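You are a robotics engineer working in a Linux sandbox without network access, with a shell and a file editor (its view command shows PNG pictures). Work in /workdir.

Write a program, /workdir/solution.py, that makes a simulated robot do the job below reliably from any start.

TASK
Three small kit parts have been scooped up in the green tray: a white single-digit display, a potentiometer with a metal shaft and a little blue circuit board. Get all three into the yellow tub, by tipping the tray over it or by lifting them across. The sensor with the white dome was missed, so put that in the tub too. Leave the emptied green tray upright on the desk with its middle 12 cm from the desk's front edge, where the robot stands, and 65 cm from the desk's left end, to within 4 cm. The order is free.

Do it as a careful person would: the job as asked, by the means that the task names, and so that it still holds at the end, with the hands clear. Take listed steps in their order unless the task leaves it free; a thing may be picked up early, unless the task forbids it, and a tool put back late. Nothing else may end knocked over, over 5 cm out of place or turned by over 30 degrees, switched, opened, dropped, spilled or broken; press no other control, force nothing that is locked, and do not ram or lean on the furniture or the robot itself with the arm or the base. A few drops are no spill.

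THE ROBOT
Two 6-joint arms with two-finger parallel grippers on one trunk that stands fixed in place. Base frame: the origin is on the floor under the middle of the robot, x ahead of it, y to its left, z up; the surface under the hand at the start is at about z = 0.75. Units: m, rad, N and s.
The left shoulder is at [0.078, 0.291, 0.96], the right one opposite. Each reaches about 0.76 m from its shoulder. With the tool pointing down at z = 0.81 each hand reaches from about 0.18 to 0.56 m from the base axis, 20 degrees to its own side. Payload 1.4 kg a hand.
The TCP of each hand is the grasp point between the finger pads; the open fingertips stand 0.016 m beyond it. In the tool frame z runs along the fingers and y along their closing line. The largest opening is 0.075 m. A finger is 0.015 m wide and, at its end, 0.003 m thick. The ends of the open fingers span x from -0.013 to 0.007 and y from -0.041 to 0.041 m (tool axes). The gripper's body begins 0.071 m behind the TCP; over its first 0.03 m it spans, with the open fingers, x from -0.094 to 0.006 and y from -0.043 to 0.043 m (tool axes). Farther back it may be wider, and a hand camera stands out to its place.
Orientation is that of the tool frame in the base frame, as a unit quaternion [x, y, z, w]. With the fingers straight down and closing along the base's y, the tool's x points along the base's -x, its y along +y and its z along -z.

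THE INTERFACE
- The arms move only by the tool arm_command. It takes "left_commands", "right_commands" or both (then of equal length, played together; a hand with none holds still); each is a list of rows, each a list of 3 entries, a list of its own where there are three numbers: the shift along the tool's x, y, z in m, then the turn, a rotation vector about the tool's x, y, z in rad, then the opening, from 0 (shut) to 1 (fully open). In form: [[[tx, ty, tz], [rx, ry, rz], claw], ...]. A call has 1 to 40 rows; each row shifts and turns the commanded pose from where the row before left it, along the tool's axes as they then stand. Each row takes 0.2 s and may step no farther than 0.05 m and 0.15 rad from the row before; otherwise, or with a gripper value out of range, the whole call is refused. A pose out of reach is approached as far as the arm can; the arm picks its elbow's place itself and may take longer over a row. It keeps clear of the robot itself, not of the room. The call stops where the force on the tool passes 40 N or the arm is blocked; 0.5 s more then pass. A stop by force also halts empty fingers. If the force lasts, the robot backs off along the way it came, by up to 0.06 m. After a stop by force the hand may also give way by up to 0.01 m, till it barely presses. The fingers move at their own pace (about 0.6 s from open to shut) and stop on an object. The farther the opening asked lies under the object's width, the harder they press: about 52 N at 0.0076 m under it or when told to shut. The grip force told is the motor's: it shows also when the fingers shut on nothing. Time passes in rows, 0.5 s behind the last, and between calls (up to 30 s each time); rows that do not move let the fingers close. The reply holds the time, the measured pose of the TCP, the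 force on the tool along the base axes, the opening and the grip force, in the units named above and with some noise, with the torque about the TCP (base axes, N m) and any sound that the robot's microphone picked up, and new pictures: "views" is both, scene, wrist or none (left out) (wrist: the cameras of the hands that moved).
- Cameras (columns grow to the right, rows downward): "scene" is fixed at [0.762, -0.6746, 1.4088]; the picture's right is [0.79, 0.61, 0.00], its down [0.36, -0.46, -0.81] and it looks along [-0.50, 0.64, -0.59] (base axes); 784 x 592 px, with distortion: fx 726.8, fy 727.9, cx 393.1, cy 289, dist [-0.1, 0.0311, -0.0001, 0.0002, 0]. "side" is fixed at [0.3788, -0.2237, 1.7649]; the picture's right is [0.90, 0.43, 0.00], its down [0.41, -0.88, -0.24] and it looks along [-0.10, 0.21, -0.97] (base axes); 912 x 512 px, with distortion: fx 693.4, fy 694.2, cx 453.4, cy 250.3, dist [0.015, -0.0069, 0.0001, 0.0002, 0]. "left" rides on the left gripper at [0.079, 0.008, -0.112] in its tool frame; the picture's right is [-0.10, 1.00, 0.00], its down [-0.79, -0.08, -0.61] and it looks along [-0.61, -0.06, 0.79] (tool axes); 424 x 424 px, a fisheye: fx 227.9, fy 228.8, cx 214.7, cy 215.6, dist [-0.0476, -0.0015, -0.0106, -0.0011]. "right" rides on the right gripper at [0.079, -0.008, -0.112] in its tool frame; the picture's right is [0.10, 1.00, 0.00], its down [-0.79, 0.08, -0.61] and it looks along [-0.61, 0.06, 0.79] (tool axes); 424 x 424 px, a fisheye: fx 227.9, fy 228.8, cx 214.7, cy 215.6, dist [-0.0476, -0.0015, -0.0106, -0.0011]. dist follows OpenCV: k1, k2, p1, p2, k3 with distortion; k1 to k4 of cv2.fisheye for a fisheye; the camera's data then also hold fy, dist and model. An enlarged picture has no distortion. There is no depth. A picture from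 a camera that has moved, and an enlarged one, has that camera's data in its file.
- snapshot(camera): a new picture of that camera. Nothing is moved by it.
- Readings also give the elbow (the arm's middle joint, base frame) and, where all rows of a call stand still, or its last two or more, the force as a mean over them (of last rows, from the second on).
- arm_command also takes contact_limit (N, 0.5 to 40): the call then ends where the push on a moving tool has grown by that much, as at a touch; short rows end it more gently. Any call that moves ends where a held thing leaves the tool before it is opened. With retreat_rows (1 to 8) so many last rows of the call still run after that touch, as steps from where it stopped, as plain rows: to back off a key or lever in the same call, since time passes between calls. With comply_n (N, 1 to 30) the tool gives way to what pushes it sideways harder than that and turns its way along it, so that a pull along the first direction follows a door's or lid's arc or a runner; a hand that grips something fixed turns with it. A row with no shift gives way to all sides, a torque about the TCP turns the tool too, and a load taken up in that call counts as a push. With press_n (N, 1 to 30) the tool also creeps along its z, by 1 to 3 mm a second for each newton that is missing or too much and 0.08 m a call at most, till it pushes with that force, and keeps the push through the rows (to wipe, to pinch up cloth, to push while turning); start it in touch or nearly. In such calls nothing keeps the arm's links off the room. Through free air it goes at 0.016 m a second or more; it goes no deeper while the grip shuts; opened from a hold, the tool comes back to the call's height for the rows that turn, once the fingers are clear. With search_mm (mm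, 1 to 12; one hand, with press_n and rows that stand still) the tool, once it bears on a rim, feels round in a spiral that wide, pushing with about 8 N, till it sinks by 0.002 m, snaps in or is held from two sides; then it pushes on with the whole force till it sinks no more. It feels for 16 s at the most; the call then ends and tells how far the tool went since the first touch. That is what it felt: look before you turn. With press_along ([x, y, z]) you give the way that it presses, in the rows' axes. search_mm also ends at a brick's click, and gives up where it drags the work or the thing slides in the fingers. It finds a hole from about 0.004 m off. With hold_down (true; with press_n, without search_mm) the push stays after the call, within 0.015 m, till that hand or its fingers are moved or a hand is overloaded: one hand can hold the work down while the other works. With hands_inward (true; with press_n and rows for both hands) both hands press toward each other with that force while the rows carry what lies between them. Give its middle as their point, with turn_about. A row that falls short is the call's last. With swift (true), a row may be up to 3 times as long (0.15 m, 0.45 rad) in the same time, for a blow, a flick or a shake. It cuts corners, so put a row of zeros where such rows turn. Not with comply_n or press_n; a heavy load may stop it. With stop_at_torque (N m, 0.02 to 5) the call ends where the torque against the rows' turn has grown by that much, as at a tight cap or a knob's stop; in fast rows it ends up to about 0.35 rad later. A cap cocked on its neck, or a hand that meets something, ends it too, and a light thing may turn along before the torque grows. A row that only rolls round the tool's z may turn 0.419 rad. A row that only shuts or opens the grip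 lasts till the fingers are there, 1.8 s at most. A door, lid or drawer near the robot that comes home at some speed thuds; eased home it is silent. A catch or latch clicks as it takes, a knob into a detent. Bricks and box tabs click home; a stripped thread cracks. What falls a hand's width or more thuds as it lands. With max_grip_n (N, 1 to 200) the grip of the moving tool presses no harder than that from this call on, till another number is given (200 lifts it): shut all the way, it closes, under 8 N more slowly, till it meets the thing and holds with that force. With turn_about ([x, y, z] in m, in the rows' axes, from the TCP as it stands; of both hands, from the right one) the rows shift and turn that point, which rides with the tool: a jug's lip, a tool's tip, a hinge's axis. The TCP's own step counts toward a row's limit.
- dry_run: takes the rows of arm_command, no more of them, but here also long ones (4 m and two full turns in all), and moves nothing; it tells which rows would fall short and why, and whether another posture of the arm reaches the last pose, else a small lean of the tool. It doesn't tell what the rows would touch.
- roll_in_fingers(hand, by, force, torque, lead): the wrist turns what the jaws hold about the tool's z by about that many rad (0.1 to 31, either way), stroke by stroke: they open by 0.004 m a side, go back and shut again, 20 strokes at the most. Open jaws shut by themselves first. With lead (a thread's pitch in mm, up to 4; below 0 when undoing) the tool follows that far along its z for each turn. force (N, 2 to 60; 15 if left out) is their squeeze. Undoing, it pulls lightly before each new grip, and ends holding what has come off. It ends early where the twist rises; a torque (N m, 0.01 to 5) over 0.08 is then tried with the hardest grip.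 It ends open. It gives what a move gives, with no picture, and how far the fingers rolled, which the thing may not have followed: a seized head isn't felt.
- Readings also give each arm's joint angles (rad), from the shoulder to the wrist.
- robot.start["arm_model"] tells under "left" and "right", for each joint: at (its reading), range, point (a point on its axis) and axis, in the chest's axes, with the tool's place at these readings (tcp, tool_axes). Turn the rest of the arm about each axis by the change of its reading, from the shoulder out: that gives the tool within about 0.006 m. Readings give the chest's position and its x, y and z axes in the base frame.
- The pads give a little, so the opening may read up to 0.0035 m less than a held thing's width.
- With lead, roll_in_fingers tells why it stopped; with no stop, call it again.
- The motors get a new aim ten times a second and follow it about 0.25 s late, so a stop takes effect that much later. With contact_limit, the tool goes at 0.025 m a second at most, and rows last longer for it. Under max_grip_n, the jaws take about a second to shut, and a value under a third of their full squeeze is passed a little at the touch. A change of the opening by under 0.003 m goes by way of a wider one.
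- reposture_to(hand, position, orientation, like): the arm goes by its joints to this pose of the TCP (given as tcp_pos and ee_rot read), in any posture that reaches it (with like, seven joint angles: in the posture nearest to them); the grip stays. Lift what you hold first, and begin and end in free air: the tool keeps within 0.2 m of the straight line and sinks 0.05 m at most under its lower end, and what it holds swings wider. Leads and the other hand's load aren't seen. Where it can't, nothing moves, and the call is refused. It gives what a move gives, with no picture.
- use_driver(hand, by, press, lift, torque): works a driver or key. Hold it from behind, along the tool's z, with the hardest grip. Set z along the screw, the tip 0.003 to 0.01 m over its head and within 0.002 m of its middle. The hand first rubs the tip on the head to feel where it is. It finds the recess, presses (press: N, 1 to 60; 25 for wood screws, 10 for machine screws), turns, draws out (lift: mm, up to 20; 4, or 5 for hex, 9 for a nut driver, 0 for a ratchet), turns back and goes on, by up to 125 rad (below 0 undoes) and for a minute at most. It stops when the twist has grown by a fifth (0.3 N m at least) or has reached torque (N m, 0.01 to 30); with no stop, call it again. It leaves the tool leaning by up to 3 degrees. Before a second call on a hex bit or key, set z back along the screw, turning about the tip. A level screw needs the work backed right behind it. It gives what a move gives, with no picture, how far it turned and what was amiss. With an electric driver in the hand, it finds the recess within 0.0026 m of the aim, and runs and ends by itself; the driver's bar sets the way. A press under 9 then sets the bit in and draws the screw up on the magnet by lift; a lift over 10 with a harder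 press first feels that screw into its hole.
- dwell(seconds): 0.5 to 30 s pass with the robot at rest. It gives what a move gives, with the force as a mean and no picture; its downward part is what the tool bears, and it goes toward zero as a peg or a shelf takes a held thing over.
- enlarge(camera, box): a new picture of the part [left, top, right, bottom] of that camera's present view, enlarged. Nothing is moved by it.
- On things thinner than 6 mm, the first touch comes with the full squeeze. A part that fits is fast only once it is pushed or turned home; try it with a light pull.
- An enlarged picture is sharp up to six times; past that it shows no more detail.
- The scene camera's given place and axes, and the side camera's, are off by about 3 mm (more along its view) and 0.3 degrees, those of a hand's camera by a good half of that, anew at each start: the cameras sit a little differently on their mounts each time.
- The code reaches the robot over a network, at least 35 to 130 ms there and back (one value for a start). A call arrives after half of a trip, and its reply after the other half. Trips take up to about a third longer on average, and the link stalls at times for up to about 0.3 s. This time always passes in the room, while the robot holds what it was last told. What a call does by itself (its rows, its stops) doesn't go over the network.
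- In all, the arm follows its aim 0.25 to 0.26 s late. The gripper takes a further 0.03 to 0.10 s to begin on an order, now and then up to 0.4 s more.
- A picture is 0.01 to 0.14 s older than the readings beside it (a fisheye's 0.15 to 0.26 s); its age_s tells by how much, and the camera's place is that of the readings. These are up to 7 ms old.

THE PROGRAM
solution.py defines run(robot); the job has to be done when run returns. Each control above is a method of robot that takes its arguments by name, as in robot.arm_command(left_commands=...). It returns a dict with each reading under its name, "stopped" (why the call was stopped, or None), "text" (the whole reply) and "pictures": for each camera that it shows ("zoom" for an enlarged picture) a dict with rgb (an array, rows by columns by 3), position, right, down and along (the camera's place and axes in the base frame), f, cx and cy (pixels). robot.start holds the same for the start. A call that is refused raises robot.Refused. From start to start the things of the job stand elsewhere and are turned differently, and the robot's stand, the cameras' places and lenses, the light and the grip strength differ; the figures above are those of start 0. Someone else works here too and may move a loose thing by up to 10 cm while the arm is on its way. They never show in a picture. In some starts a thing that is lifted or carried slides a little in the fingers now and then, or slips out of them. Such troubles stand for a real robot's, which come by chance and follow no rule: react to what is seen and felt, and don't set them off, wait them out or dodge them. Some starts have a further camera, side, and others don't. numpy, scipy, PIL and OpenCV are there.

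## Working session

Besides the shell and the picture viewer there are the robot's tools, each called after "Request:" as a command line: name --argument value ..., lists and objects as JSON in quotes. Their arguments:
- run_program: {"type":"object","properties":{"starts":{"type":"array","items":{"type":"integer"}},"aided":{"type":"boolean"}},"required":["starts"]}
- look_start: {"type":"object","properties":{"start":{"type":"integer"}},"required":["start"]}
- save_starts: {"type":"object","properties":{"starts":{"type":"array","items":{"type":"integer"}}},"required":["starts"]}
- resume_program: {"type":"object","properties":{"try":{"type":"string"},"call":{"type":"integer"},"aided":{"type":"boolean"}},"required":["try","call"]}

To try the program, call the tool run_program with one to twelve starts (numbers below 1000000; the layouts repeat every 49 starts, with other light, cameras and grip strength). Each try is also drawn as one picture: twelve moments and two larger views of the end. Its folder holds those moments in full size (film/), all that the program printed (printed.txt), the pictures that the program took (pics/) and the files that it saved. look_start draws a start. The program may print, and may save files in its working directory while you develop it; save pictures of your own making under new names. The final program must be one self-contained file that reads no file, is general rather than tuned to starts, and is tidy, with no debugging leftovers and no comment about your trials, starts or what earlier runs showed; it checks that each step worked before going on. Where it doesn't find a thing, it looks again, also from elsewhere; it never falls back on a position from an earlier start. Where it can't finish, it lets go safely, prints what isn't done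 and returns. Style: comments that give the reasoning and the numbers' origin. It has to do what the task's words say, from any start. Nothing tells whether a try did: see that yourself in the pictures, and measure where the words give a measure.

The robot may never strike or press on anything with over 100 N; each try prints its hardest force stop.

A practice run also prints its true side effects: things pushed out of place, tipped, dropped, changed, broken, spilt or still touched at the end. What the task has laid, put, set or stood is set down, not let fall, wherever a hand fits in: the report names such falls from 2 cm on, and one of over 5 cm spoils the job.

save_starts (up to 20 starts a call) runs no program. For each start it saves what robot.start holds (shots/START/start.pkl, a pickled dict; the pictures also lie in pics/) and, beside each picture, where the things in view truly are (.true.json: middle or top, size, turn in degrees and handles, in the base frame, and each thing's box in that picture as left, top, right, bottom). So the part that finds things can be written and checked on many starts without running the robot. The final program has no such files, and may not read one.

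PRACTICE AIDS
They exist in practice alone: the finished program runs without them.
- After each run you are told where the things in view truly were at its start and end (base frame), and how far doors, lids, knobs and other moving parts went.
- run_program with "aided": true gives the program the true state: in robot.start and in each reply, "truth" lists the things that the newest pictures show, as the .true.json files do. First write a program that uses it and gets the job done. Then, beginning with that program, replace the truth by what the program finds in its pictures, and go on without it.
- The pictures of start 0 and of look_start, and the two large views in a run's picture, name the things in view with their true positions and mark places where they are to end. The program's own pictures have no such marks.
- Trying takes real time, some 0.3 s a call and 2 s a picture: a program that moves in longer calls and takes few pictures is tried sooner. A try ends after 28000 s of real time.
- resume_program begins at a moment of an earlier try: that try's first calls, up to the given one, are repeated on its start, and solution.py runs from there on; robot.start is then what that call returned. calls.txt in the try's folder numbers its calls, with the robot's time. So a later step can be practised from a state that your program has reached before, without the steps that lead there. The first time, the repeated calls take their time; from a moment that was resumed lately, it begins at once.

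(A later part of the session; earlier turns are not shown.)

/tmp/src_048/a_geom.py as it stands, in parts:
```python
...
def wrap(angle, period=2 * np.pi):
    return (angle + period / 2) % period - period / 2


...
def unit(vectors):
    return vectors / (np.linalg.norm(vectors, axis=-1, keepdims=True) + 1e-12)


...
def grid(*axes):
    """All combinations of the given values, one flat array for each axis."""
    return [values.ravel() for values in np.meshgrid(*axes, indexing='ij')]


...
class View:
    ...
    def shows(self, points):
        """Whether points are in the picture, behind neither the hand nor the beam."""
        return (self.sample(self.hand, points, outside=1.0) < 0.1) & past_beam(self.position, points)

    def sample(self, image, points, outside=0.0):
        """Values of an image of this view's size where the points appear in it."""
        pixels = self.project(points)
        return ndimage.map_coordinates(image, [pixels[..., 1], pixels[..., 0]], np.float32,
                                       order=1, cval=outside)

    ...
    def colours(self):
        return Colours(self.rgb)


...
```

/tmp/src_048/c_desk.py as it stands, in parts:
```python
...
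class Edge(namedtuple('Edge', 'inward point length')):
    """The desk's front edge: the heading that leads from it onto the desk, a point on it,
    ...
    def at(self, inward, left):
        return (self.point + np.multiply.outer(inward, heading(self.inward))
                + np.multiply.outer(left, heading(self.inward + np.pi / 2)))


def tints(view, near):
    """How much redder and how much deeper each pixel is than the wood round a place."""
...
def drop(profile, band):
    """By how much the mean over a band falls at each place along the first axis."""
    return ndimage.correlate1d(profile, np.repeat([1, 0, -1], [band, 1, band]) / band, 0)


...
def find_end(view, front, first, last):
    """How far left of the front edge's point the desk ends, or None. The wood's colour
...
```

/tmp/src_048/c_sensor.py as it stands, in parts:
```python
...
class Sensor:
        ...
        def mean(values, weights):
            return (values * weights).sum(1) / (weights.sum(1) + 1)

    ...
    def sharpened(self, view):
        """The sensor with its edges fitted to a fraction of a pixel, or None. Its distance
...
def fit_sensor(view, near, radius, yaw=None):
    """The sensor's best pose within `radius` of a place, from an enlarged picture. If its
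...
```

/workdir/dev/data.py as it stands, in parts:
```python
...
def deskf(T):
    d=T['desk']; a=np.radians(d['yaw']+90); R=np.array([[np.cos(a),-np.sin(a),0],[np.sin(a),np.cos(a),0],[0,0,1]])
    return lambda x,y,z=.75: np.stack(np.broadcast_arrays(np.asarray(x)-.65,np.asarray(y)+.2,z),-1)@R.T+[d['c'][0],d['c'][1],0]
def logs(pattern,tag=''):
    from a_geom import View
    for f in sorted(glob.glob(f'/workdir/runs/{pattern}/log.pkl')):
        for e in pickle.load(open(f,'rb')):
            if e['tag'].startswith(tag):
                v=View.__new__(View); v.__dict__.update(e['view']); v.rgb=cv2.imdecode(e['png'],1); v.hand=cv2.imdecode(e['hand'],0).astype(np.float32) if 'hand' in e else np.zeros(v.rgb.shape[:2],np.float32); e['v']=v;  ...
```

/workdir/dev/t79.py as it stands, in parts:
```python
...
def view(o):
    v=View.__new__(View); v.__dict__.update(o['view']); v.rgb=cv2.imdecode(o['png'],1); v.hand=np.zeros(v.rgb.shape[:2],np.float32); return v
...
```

View /tmp/a.png

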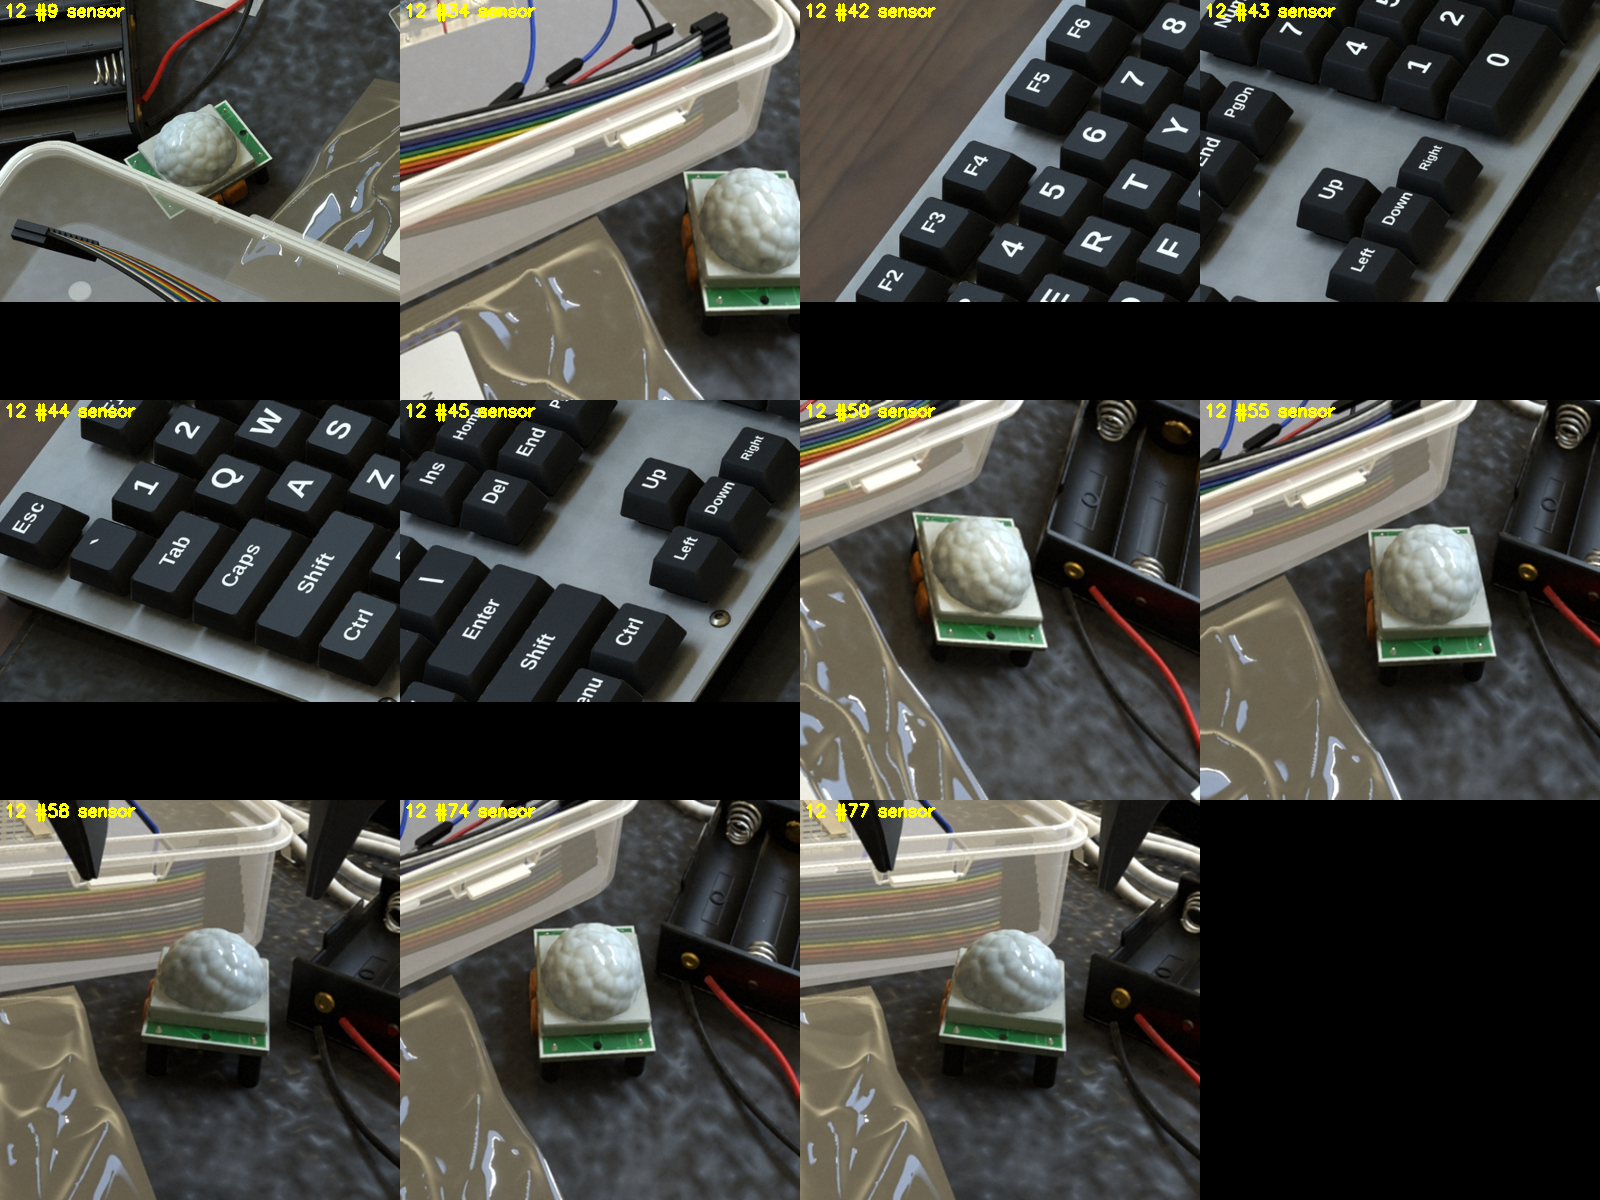

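```bash
cd /workdir && for f in runs/0[345]*/notes.txt; do awk -v f=$(basename $(dirname $f)) '/rim share/{s=$NF; t=$2} /inspect (left|right)/{ if(!seen[$4]++){ print f, ($2==t? s:">.7"), $0 } }' $f; done | sed 's/ [0-9.]* #[0-9]* inspect//' | awk '$2!=">.7"' | cut -c1-160; echo; for f in runs/0[345]*/notes.txt; do awk -v f=$(basename $(dirname $f)) '/inspect (left|right)/{ if(!seen[$4]++) n++ } END{print n+0}' $f; done | paste -sd+ | bc; cat src/c_bins.py; cd dev; python sh.py 052_start12 2 600 inspect
```

```text
035_start1025 0.56 right green tray [ 0.8 -5.1] 0.0 [-0.8  0.5  0.4  2.7  0.8 -1.1] [ 6. -3. -1.]
035_start112 0.68  left green tray [-15.8   0.6] -2.0 [-0.   0.5  0.5  3.9 -0.3  0.3] [ 0. -0.  0.]
052_start12 0.51  right green tray [9.4 4.3] -1.1 [-2.7  0.4  0.6 -5.2 -9.7 -0.5] [-25. -41. -20.]

from a_geom import *


# ---------------------------------------------------------------- tray and tub

# Outer sizes. `ridge` weighs red, green and blue so that the lit top of the rim stands
# out both from the shaded walls and from the wood. `period` is the turn that looks alike.
Kind = namedtuple('Kind', 'name length width height colour ridge period')
TRAY = Kind('green tray', 0.130, 0.090, 0.0242, 'green', (-0.7, 1.0, 0.0), np.pi)
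TUB = Kind('yellow tub', 0.074, 0.074, 0.050, 'yellow', (0.5, 0.5, -1.0), np.pi / 2)
WALL = 0.002


class Bin:
    """The tray or the tub, standing upright on the desk; `rough` until its rim is fitted."""

    def __init__(self, kind, place, yaw, rough=False):
        self.kind, self.yaw, self.rough = kind, yaw, rough
        self.middle = np.array([place[0], place[1], DESK + kind.height])
        self.axes = rot(UP * yaw)
        self.half = np.array([kind.length, kind.width]) / 2

    def outside(self, points):
        """Level distance from the outer faces of the walls, negative within them."""
        return box_distance((points - self.middle) @ self.axes[:, :2], self.half)

    def distance(self, points):
        """Distance from the walls."""
        level = abs(self.outside(points) + WALL / 2) - WALL / 2
        return extruded(level, points[..., 2] - self.middle[2])

    def corners(self, drop=0.0):
        signs = np.array([(1, 1), (-1, 1), (-1, -1), (1, -1)])
        return self.middle + (signs * self.half) @ self.axes[:, :2].T - UP * drop

    def rim(self):
        """Points along the rim's outer edge, short of the round corners, and their normals."""
        points, normals = [], []
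        corners = self.corners()
        for first, second in zip(corners, np.roll(corners, -1, 0)):
            length = np.linalg.norm(second - first)
            along = (second - first) / length
            steps = np.arange(0.008, length - 0.0079, 0.003)
            points.append(first + steps[:, None] * along)
            normals.append(np.tile(np.cross(along, UP), (len(steps), 1)))
        return np.vstack(points), np.vstack(normals)

    def silhouette(self, view, chart, z):
        """The cells that the bin takes up in a view that is laid out at height z."""
        rays = np.vstack([self.corners(), self.corners(self.kind.height)]) - view.position
        cells = chart.index(view.position + rays * (z - view.position[2]) / rays[:, 2:])[:, ::-1]
        mask = np.zeros(chart.xy.shape[:2], np.uint8)
        cv2.fillConvexPoly(mask, cv2.convexHull(np.int32(cells * 16)), 1, shift=4)
        return mask


class Hollow:
    """The inside of a bin. A hand that reaches into it cannot be on both sides of a wall,
    so all round the inside counts as solid."""

    def __init__(self, container):
        self.container = container

    def distance(self, points):
        return extruded(-self.container.outside(points) - WALL, points[..., 2] - self.container.middle[2])


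def find_bin(view, kind):
    """The place where a patch of the bin's colour has the bin's outline, or None."""
    top = DESK + kind.height
    if view.position[2] < top + 0.03:
        return None
    colour = getattr(view.colours, kind.colour).astype(np.float32)
    # Wood speaks against the bin; other colours may be contents, a label or a finger.
    votes = colour - 0.9 * view.colours.wood - 0.1 * (1 - colour)
    spread = cv2.blur(view.sample(colour, WORKSPACE.at(top)),
                      (int(kind.width / WORKSPACE.cell),) * 2)
    best_score, best = 0.4, None
    for share, place in WORKSPACE.peaks(spread, 0.05, 3):
        if share < 0.3:
            break
        chart = Chart(place, 0.14, 0.0015)
        plan, coloured = (view.sample(image, chart.at(top)) for image in (votes, colour))
        for yaw in np.arange(0, kind.period, np.radians(3)):
            shape = Bin(kind, place, yaw).silhouette(view, chart, top)
            ring = cv2.dilate(shape, chart.disc(0.012)) - shape
            scores = (cv2.filter2D(plan, -1, np.float32(shape), borderType=0)
                      - cv2.filter2D(coloured, -1, np.float32(ring), borderType=0)) / shape.sum()
            if scores.max() > best_score:
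                best_score = scores.max()
                best = Bin(kind, chart.xy[np.unravel_index(scores.argmax(), scores.shape)], yaw, True)
    return best


def fit_rim(view, guess, level):
    """Fit the rim to the picture's ridges. Gives the turn about its middle, the shift and
    the share of the rim that was found. `level` is for a camera whose tilt is known."""
    ridge = ndimage.gaussian_filter(view.rgb @ np.float32(guess.kind.ridge), 0.7)
    points, normals = guess.rim()
    ends = abs(normals @ guess.axes[:, 0]) > 0.5
    rim = Outline(view, guess.middle, points - guess.middle, normals, np.cross(normals, UP),
                  [0.01, 0.01, 0.1, 0.02, 0.02, 0.0005] if level else [0.1, 0.1, 0.1, 0.02, 0.02, 0.02])
    tilts = [(0, 0)] if level else [(0, 0), (1, 0), (-1, 0), (0, 1), (0, -1)]
    best_motion, best_share = np.zeros(6), 0.0
    for tilt in tilts:
        rim.motion = np.r_[0.08 * np.array(tilt), np.zeros(4)]
        for reach in (0.010, 0.006, 0.003, 0.0015, 0.001):
            # The rim's top is a stripe that is brighter than what lies on either side of it.
            # Where the outer wall is turned away, its edge against the desk is plainer still.
            across = partial(rim.profiles, ridge, reach)
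            rise, fall = across(-0.0004) - across(0.0004), across(0.0004 - WALL) - across(-0.0004 - WALL)
            skyline = dot(view.position - rim.placed(rim.arms), normals) < 0.003
            fitting = rim.snap(np.minimum(rise, fall) + 0.3 * (rise + fall)
                               + skyline[:, None] * np.maximum(rise, 0), reach, 2) < 0.00025
        # Two parallel sides alone would leave the bin free to slide along them.
        share = min(fitting[ends].mean(), fitting[~ends].mean())
        if share > best_share:
            best_motion, best_share = rim.motion, share
        if share > 0.8:
            break
    return best_motion[:3], best_motion[3:], best_share


def refined(view, guess, enough):
    """The bin as a camera of known tilt shows it near a guess, if `enough` of its rim is found."""
    turned, shift, share = fit_rim(view, guess, level=True) if guess else (0, 0, 0)
    return Bin(guess.kind, guess.middle + shift, guess.yaw + turned[2]) if share > enough else Nonebash: bc: command not found
Traceback (most recent call last):
  File "/workdir/dev/sh.py", line 10, in <module>
    mont(ims,'/tmp/a.png',cols,1.0,lab)
    ~~~~^^^^^^^^^^^^^^^^^^^^^^^^^^^^^^^
  File "/workdir/dev/mont.py", line 5, in mont
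    h=max(i.shape[0] for i in ims);w=max(i.shape[1] for i in ims)
ValueError: max() iterable argument is empty
```

View /tmp/a.png

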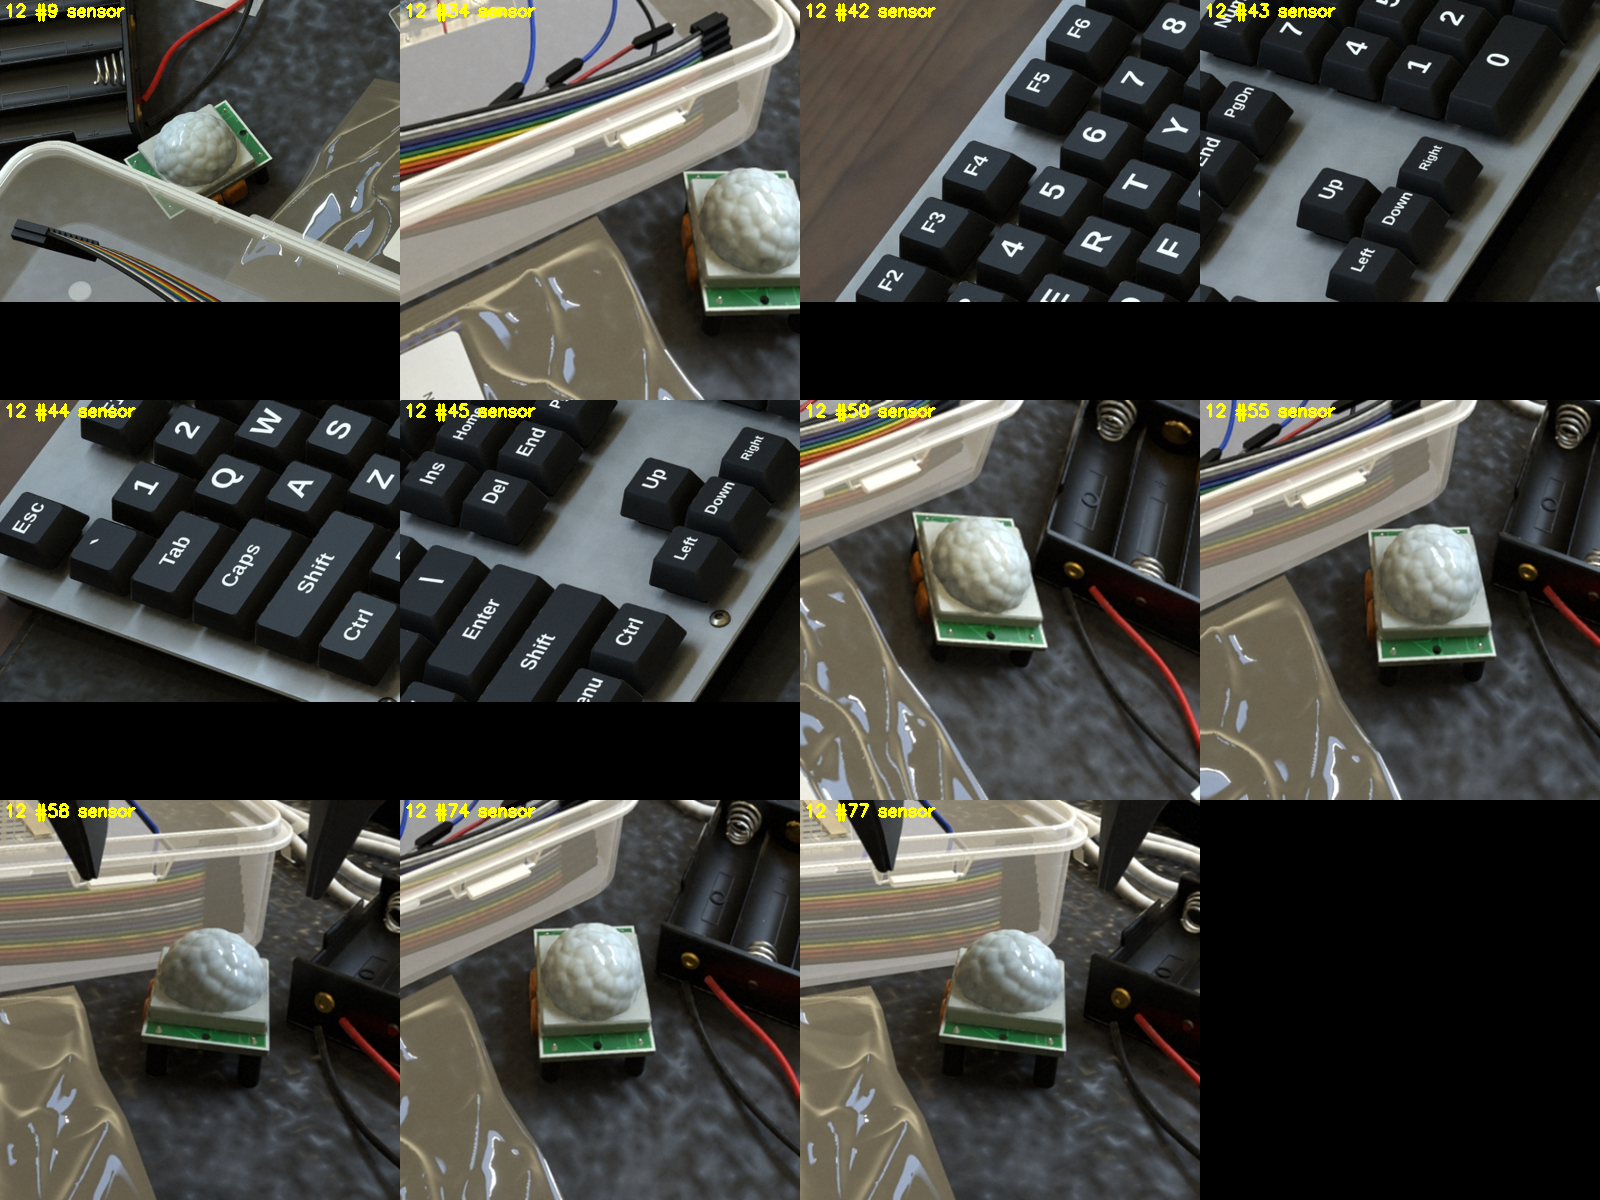

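```bash
cd /workdir/dev && cat > t96.py <<'E'
from data import *
from d_plan import *
# colour of the strips beside the sensor's long sides, in all first hand looks
rows=[]
for e in logs('0[45]*','sensor'):
    v=e['v']; t=e['T'].get('motion sensor')
    if not t or t.get('tilt',0)>5 or t['c'][2]>.765 or np.linalg.norm(t['c']-e['near'])>.035: continue
    d=np.linalg.norm(v.position-t['c']); s=fit_sensor(v,e['near'],.012)
    if s.likeness<.5: continue
    s=(d<.4 and s.sharpened(v)) or s
    yaw=np.radians(t['yaw']); s.yaw=yaw+wrap(s.yaw-yaw,np.pi)
    y,z=grid(np.linspace(-.006,.006,7),[-.003,-.005,-.007]); out=[]
    for side in(-1,1):
        p=s.middle+np.c_[np.full(len(y),side*.0132),y,z]@rot(s.yaw*UP).T
        out+=[v.sample(np.float32(v.colours.yellow),p).mean(),np.median(v.sample(v.colours.red,p)),np.median(v.sample(v.colours.blue,p))]
    eye=unit(v.position-s.middle)@rot(s.yaw*UP)
    print(e['run'],e['n'],'d%.2f'%d,'z%.3f'%t['c'][2],eye.round(2),np.round(out,2),flush=True)
E
timeout 500 python t96.py | cut -c1-150 | awk 'NR%2==1' | head -70
```

```text
042_start1003 20 d0.98 z0.764 [-0.19 -0.01  0.98] [ 0.33  0.48 -0.53  0.    0.05 -0.11]
042_start1003 26 d0.17 z0.764 [-0.03 -0.94  0.33] [ 0.09  0.34 -0.41  0.    0.04 -0.2 ]
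042_start1003 53 d0.17 z0.764 [-0.05 -0.94  0.32] [ 0.02  0.32 -0.36  0.    0.05 -0.24]
042_start1005 23 d0.27 z0.764 [-0.41 -0.69  0.6 ] [ 0.89  0.66 -1.14  0.   -0.02 -0.11]
042_start1005 48 d0.27 z0.764 [-0.39 -0.7   0.6 ] [ 0.72  0.62 -1.01  0.   -0.02 -0.11]
042_start1006 22 d1.10 z0.764 [-0.48 -0.23  0.85] [ 0.79  0.72 -1.16  0.    0.01 -0.09]
042_start1006 28 d0.17 z0.764 [ 0.03 -0.94  0.35] [ 0.   -0.07 -0.22  0.   -0.05 -0.1 ]
042_start1006 54 d0.16 z0.764 [-0.   -0.94  0.33] [ 0.01  0.15 -0.27  0.   -0.09 -0.14]
042_start988 23 d0.27 z0.764 [-0.41 -0.69  0.59] [ 0.67  0.73 -0.93  0.   -0.   -0.07]
042_start988 50 d0.27 z0.764 [-0.37 -0.71  0.61] [ 0.75  0.66 -0.97  0.   -0.01 -0.06]
042_start991 20 d1.06 z0.764 [-0.29 -0.24  0.93] [ 0.61  0.6  -0.93  0.   -0.   -0.05]
042_start991 26 d0.17 z0.764 [-0.04 -0.95  0.32] [ 0.03  0.31 -0.41  0.    0.   -0.18]
042_start991 52 d0.17 z0.764 [-0.03 -0.95  0.32] [ 0.05  0.27 -0.37  0.   -0.   -0.18]
043_start1003 23 d0.28 z0.764 [-0.41 -0.71  0.57] [ 0.83  0.71 -1.19  0.    0.03 -0.14]
043_start1003 53 d0.28 z0.764 [-0.4  -0.69  0.6 ] [ 0.85  0.71 -1.17  0.    0.04 -0.12]
043_start1005 21 d1.11 z0.764 [-0.3  -0.44  0.84] [ 0.48  0.48 -0.66  0.   -0.02  0.  ]
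043_start1005 27 d0.16 z0.764 [-0.   -0.94  0.35] [ 0.    0.24 -0.34  0.    0.02 -0.17]
043_start1005 45 d0.26 z0.764 [-0.43 -0.67  0.61] [ 0.86  0.64 -1.2   0.   -0.02 -0.11]
043_start1006 21 d1.10 z0.764 [-0.48 -0.23  0.85] [ 0.75  0.72 -1.23  0.    0.01 -0.09]
043_start1006 27 d0.17 z0.764 [ 0.02 -0.94  0.35] [ 0.   -0.01 -0.2   0.   -0.06 -0.09]
043_start1006 61 d0.16 z0.764 [ 0.   -0.94  0.34] [ 0.    0.09 -0.23  0.   -0.08 -0.14]
043_start1025 23 d0.27 z0.764 [-0.41 -0.63  0.66] [ 0.88  0.68 -1.26  0.    0.01 -0.09]
043_start987 20 d1.02 z0.764 [-0.27 -0.    0.96] [ 0.59  0.62 -0.97  0.    0.01 -0.05]
043_start987 26 d0.16 z0.764 [ 0.04 -0.91  0.41] [ 0.    0.09 -0.28  0.    0.1  -0.17]
043_start987 57 d0.16 z0.764 [-0.03 -0.95  0.31] [ 0.    0.32 -0.35  0.    0.04 -0.15]
043_start988 23 d0.27 z0.764 [-0.4  -0.7   0.59] [ 0.78  0.72 -1.    0.   -0.   -0.06]
043_start988 54 d0.27 z0.764 [-0.4  -0.69  0.61] [ 0.63  0.69 -0.95  0.   -0.01 -0.06]
043_start991 20 d1.06 z0.764 [-0.29 -0.24  0.93] [ 0.62  0.6  -0.93  0.    0.   -0.06]
043_start991 26 d0.17 z0.764 [-0.03 -0.95  0.32] [ 0.03  0.32 -0.43  0.   -0.01 -0.15]
043_start991 60 d0.16 z0.764 [-0.03 -0.95  0.3 ] [ 0.1   0.38 -0.47  0.    0.   -0.17]
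044_start1005 167 d0.27 z0.764 [-0.41 -0.68  0.61] [ 0.85  0.63 -1.14  0.   -0.02 -0.1 ]
044_start205 160 d0.35 z0.764 [-0.42 -0.56  0.71] [ 0.88  0.67 -1.28  0.   -0.01 -0.08]
044_start205 166 d0.17 z0.764 [ 0.04 -0.94  0.34] [ 0.    0.05 -0.31  0.    0.06 -0.18]
044_start208 148 d0.20 z0.764 [-0.11 -0.56  0.82] [ 0.13  0.43 -0.61  0.    0.04 -0.1 ]
044_start209 130 d0.98 z0.764 [ 0.25 -0.64  0.72] [ 0.    0.07 -0.32  0.    0.09 -0.16]
044_start209 149 d0.17 z0.764 [ 0.02 -0.94  0.34] [ 0.    0.14 -0.3   0.    0.07 -0.2 ]
044_start212 164 d0.20 z0.764 [-0.11 -0.14  0.98] [ 0.08  0.39 -0.56  0.    0.02 -0.1 ]
044_start213 141 d0.72 z0.764 [0.32 0.51 0.8 ] [ 0.    0.01 -0.14  0.    0.05 -0.13]
044_start213 160 d0.17 z0.764 [ 0.06 -0.93  0.36] [ 0.    0.04 -0.28  0.    0.05 -0.16]
044_start214 165 d0.20 z0.764 [-0.12 -0.19  0.97] [ 0.43  0.51 -0.7   0.    0.05 -0.09]
044_start216 155 d0.33 z0.764 [-0.24 -0.57  0.79] [ 0.48  0.47 -0.68  0.   -0.05 -0.05]
044_start216 161 d0.18 z0.764 [ 0.08 -0.91  0.41] [ 0.   -0.04 -0.24  0.    0.   -0.11]
044_start222 151 d0.28 z0.764 [-0.42 -0.65  0.64] [ 0.87  0.7  -1.18  0.    0.02 -0.09]
044_start227 152 d0.34 z0.764 [-0.41 -0.55  0.73] [ 0.74  0.72 -1.    0.    0.01 -0.08]
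044_start227 158 d0.16 z0.764 [ 0.05 -0.93  0.36] [ 0.    0.05 -0.3   0.    0.09 -0.16]
045_start0 259 d0.21 z0.764 [-0.36 -0.55  0.75] [ 0.64  0.6  -0.9   0.    0.01 -0.07]
045_start0 290 d0.21 z0.764 [-0.37 -0.51  0.78] [ 0.67  0.58 -0.94  0.    0.   -0.07]
045_start12 237 d0.99 z0.764 [-0.56  0.16  0.82] [ 0.33  0.19 -0.33  0.   -0.11  0.01]
045_start12 243 d0.17 z0.764 [ 0.04 -0.89  0.45] [ 0.    0.05 -0.24  0.    0.04 -0.12]
045_start12 291 d0.21 z0.762 [-0.08 -0.29  0.95] [ 0.73  0.48 -0.8   0.    0.21 -0.27]
045_start3 239 d0.74 z0.764 [0.11 0.59 0.8 ] [ 0.14  0.1  -0.14  0.    0.06 -0.13]
045_start3 282 d0.24 z0.764 [-0.4  -0.59  0.7 ] [ 0.81  0.67 -1.    0.    0.02 -0.06]
045_start6 224 d0.31 z0.764 [-0.32 -0.15  0.94] [ 0.44  0.45 -0.58  0.   -0.   -0.01]
045_start6 230 d0.18 z0.764 [ 0.04 -0.91  0.41] [ 0.    0.06 -0.23  0.    0.07 -0.13]
045_start6 261 d0.18 z0.764 [ 0.22 -0.8   0.55] [ 0.    0.02 -0.26  0.    0.05 -0.07]
046_start11 32 d0.27 z0.764 [-0.39 -0.69  0.6 ] [ 0.88  0.69 -1.13  0.    0.01 -0.09]
046_start23 40 d0.39 z0.764 [-0.38 -0.67  0.63] [ 0.84  0.66 -1.16  0.   -0.03 -0.05]
046_start23 46 d0.16 z0.764 [-0.03 -0.94  0.33] [ 0.    0.31 -0.37  0.   -0.01 -0.13]
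046_start25 47 d0.27 z0.764 [-0.37 -0.7   0.61] [ 0.75  0.65 -0.97  0.    0.05 -0.17]
046_start25 78 d0.27 z0.764 [-0.72 -0.33  0.6 ] [ 0.95  0.7  -1.36  0.    0.05 -0.18]
046_start8 13 d0.83 z0.764 [-0.13  0.46  0.88] [ 0.05  0.09 -0.11  0.    0.07 -0.13]
046_start8 39 d0.17 z0.764 [-0.   -0.95  0.32] [ 0.02  0.31 -0.35  0.    0.13 -0.19]
047_start1006 32 d0.27 z0.764 [-0.4  -0.65  0.65] [ 0.72  0.58 -1.01  0.   -0.08 -0.05]
047_start1006 54 d0.21 z0.762 [-0.05 -0.17  0.98] [ 0.34  0.39 -0.68  0.    0.11 -0.19]
047_start11 9 d0.86 z0.764 [ 0.44 -0.22  0.87] [ 0.    0.01 -0.07  0.    0.06 -0.04]
047_start11 35 d0.16 z0.764 [-0.02 -0.95  0.32] [ 0.    0.31 -0.35  0.    0.04 -0.16]
047_start11 56 d0.18 z0.762 [ 0.05 -0.64  0.77] [ 0.48  0.48 -0.71  0.    0.23 -0.23]
047_start23 41 d0.23 z0.764 [-0.41 -0.73  0.55] [ 0.87  0.7  -1.1   0.   -0.04 -0.1 ]
047_start23 61 d0.21 z0.762 [-0.16 -0.34  0.93] [ 0.86  0.55 -0.86  0.   -0.   -0.08]
047_start25 11 d0.79 z0.764 [0.12 0.42 0.9 ] [ 0.35  0.39 -0.57  0.    0.13 -0.21]
```

```bash
cd /workdir/dev && cat sh.py; python sh.py 050_start2052 2 700 lookout endzoom
```

```text
# python sh.py pattern cols size tag1 tag2 ... : montage of logged pictures
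from data import *
pat,cols,size=sys.argv[1],int(sys.argv[2]),int(sys.argv[3]); ims=[];lab=[]
for p in pat.split(','):
  for e in logs(p):
    if any(e['tag']==t or (t.endswith('*') and e['tag'].startswith(t[:-1])) for t in sys.argv[4:]):
        i=e['v'].rgb[...,::-1]; k=size/max(i.shape[:2]); i=cv2.resize(i,None,fx=k,fy=k,interpolation=cv2.INTER_AREA)
        if not e['tag'].startswith(('parked','zoom s')) and e['v'].position[2]<1.35: i=i[::-1,::-1]
        ims.append(np.ascontiguousarray(i)); lab.append(e['run'][9:]+' #%d '%e['n']+e['tag'])
mont(ims,'/tmp/a.png',cols,1.0,lab)
```

View /tmp/a.png

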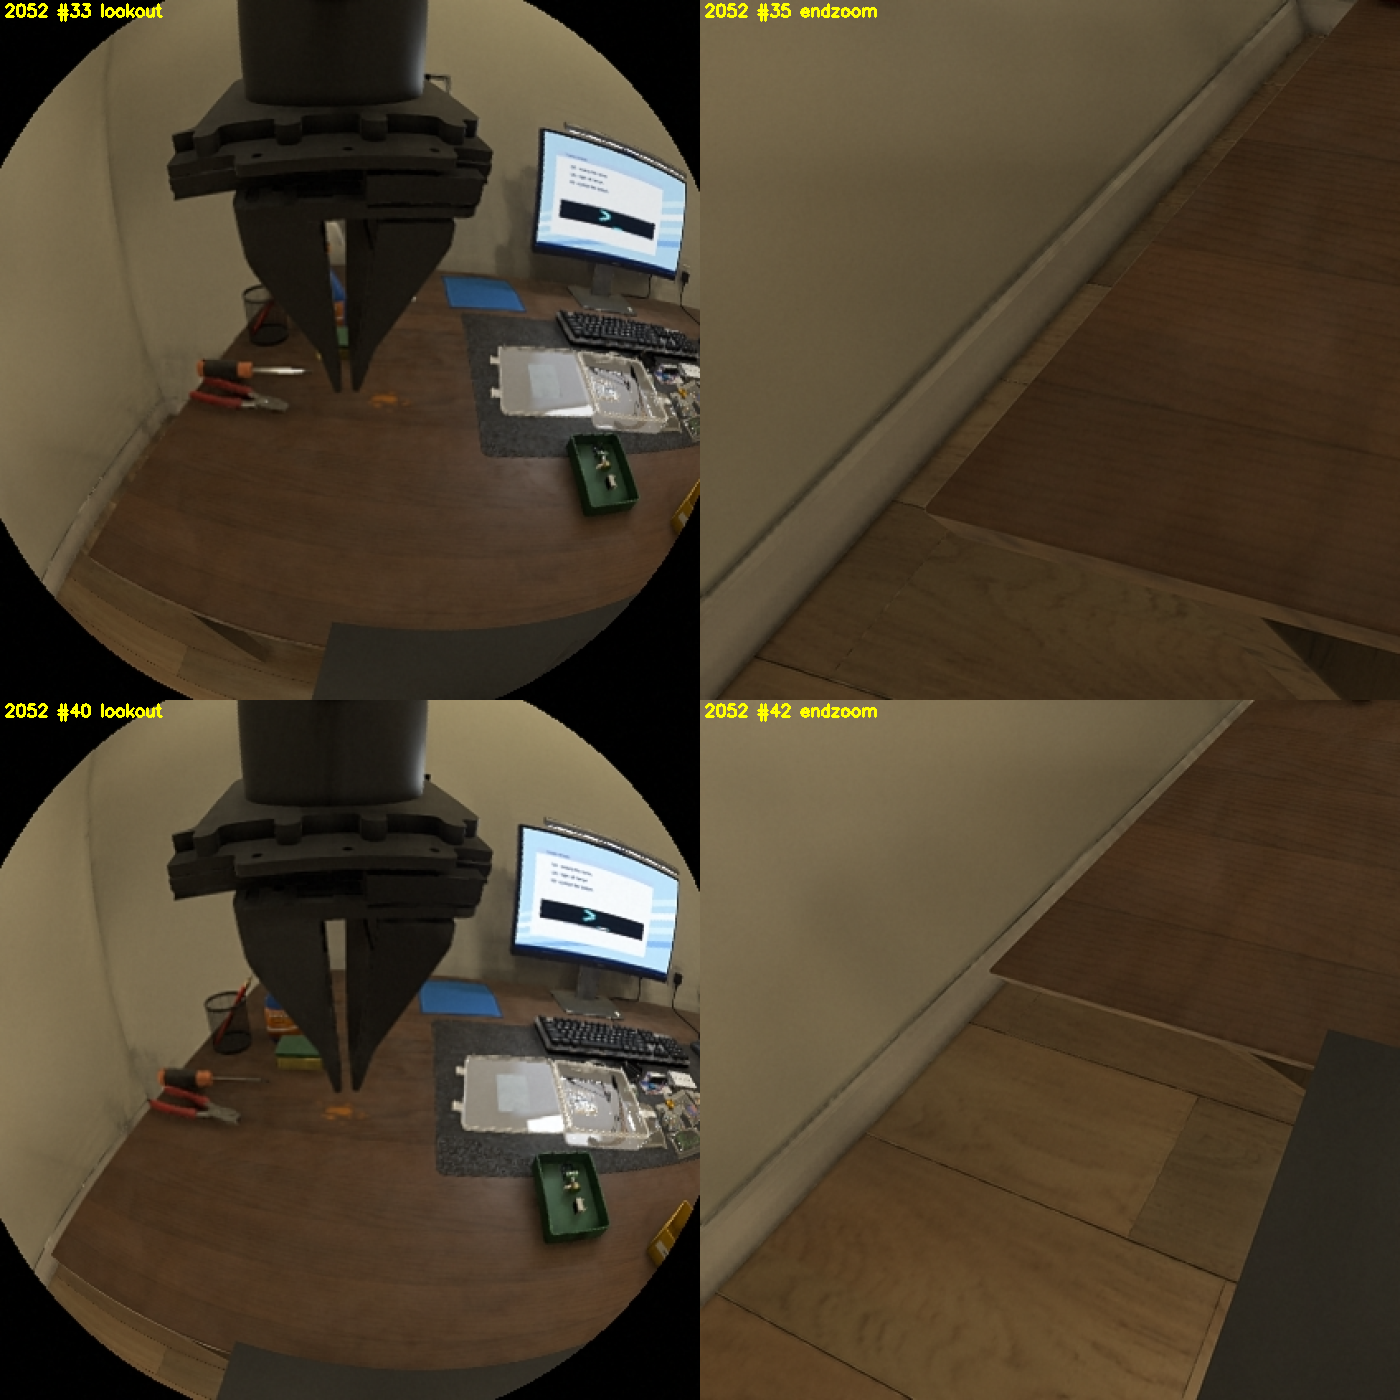

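```bash
cd /workdir && grep -h "goal err" runs/0[345]*/notes.txt | sed 's/.*\[//' | awk '{print $1,$2}' | tr '\n' ';'; echo; cd dev && cat > t97.py <<'E'
from data import *
from d_plan import *
import c_desk
def profile(view,front,first,last,step=.003):
    left=np.arange(first,last,step); points=front.at(np.arange(.02,.19,.005),left[:,None])
    redder,deeper=tints(view,front.at(.15,first-.1))
    seen=view.shows(points); seen&=seen.sum(1,keepdims=True)>=10
    f=lambda im:np.ma.median(np.ma.array(view.sample(im,points),mask=~seen),1).filled(np.nan)
    return left,f(redder)/.02,f(deeper)/.05,-f(view.colours.shade)/.08
if __name__=='__main__':
  for e in logs('0[345]*','endzoom'):
    if 'desk' not in e['T']: continue
    D=deskf(e['T']); a=np.radians(e['T']['desk']['yaw']+90); front=Edge(a,D(.16,.1),1); v=e['v']
    end=find_end(v,front,.59,.71); left,r,d,s=profile(v,front,.59,.71); w=r+d+s
    fine=np.nan_to_num(drop(w,3)); pk=left[(fine>1.5)&(fine==ndimage.maximum_filter1d(fine,5))]
    print(e['run'],e['n'],end and round((end-.65)*1000),[(round((p-.65)*1000),round(float(fine[left==p][0]),1)) for p in pk],flush=True)
E
python t97.py
```

```text
1. -14.2;-6.7 -14.1;-16.1 -20.3;-5.1 -12.1;-0.9 -8.9;4.7 -0.5;12. -11.8;5.7 -1.9;1. -13.8;4.8 -8.;-3.8 -17.4;-6.6 -19.6;-7.6 3.9;13.4 -9.8;0.3 2.8;2.4 -2.1;3.8 8.1;4.2 -11.7;13.7 -0.6;4.5 16.6;
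035_start1025 25 -15 [(-15, 5.5), (27, 7.5), (51, 2.7)]
035_start1025 32 -15 [(-15, 13.1)]
035_start104 27 -9 [(-24, 3.2), (-6, 7.7), (15, 1.8)]
035_start104 34 -18 [(-18, 13.5)]
035_start112 32 -21 [(-21, 14.5)]
035_start112 39 -21 [(-21, 14.6)]
035_start988 25 -15 [(-15, 4.8), (12, 7.6), (36, 2.2)]
035_start988 32 -12 [(-12, 14.5)]
044_start1005 25 -9 [(-9, 11.1), (18, 1.9)]
044_start1005 32 -9 [(-9, 15.8)]
044_start205 25 0 [(0, 5.1), (33, 7.3)]
044_start205 32 0 [(0, 13.5)]
044_start208 25 -12 [(-12, 14.3)]
044_start208 32 -12 [(-12, 14.5)]
044_start209 25 3 [(-9, 4.8), (6, 6.9), (27, 1.9)]
044_start209 32 -6 [(-6, 12.9)]
044_start212 33 -24 [(-24, 14.1)]
044_start212 40 -3 [(-24, 4.4), (-3, 7.6), (21, 1.7)]
044_start213 25 -6 [(-6, 5.6), (24, 6.4), (48, 2.7)]
044_start213 32 -6 [(-6, 16.1)]
044_start214 31 -15 [(-15, 15.3)]
044_start214 38 -21 [(-21, 12.0)]
044_start216 25 -21 [(-21, 13.0)]
044_start216 32 -18 [(-18, 13.7)]
044_start222 25 3 [(3, 5.4), (33, 7.1)]
044_start222 32 6 [(6, 14.2), (24, 1.6)]
044_start227 25 -9 [(-9, 13.7)]
044_start227 32 -9 [(-9, 13.6)]
045_start0 32 -6 [(-6, 5.3), (39, 4.7)]
045_start0 39 -3 [(-3, 11.4)]
045_start12 32 -12 [(-12, 12.9)]
045_start12 39 -9 [(-9, 13.5)]
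045_start3 32 0 [(0, 5.5), (42, 7.5)]
045_start3 39 0 [(0, 14.4), (27, 1.5)]
045_start6 34 -18 [(-18, 4.1), (9, 7.2), (33, 1.8)]
045_start6 41 -18 [(-18, 14.6)]
050_start2019 37 -12 [(-12, 14.5), (21, 1.7)]
050_start2019 44 -6 [(-6, 11.0), (42, 1.6)]
050_start2052 35 21 [(0, 7.0), (21, 7.6), (45, 1.7)]
050_start2052 42 0 [(0, 13.7), (27, 1.7)]
```

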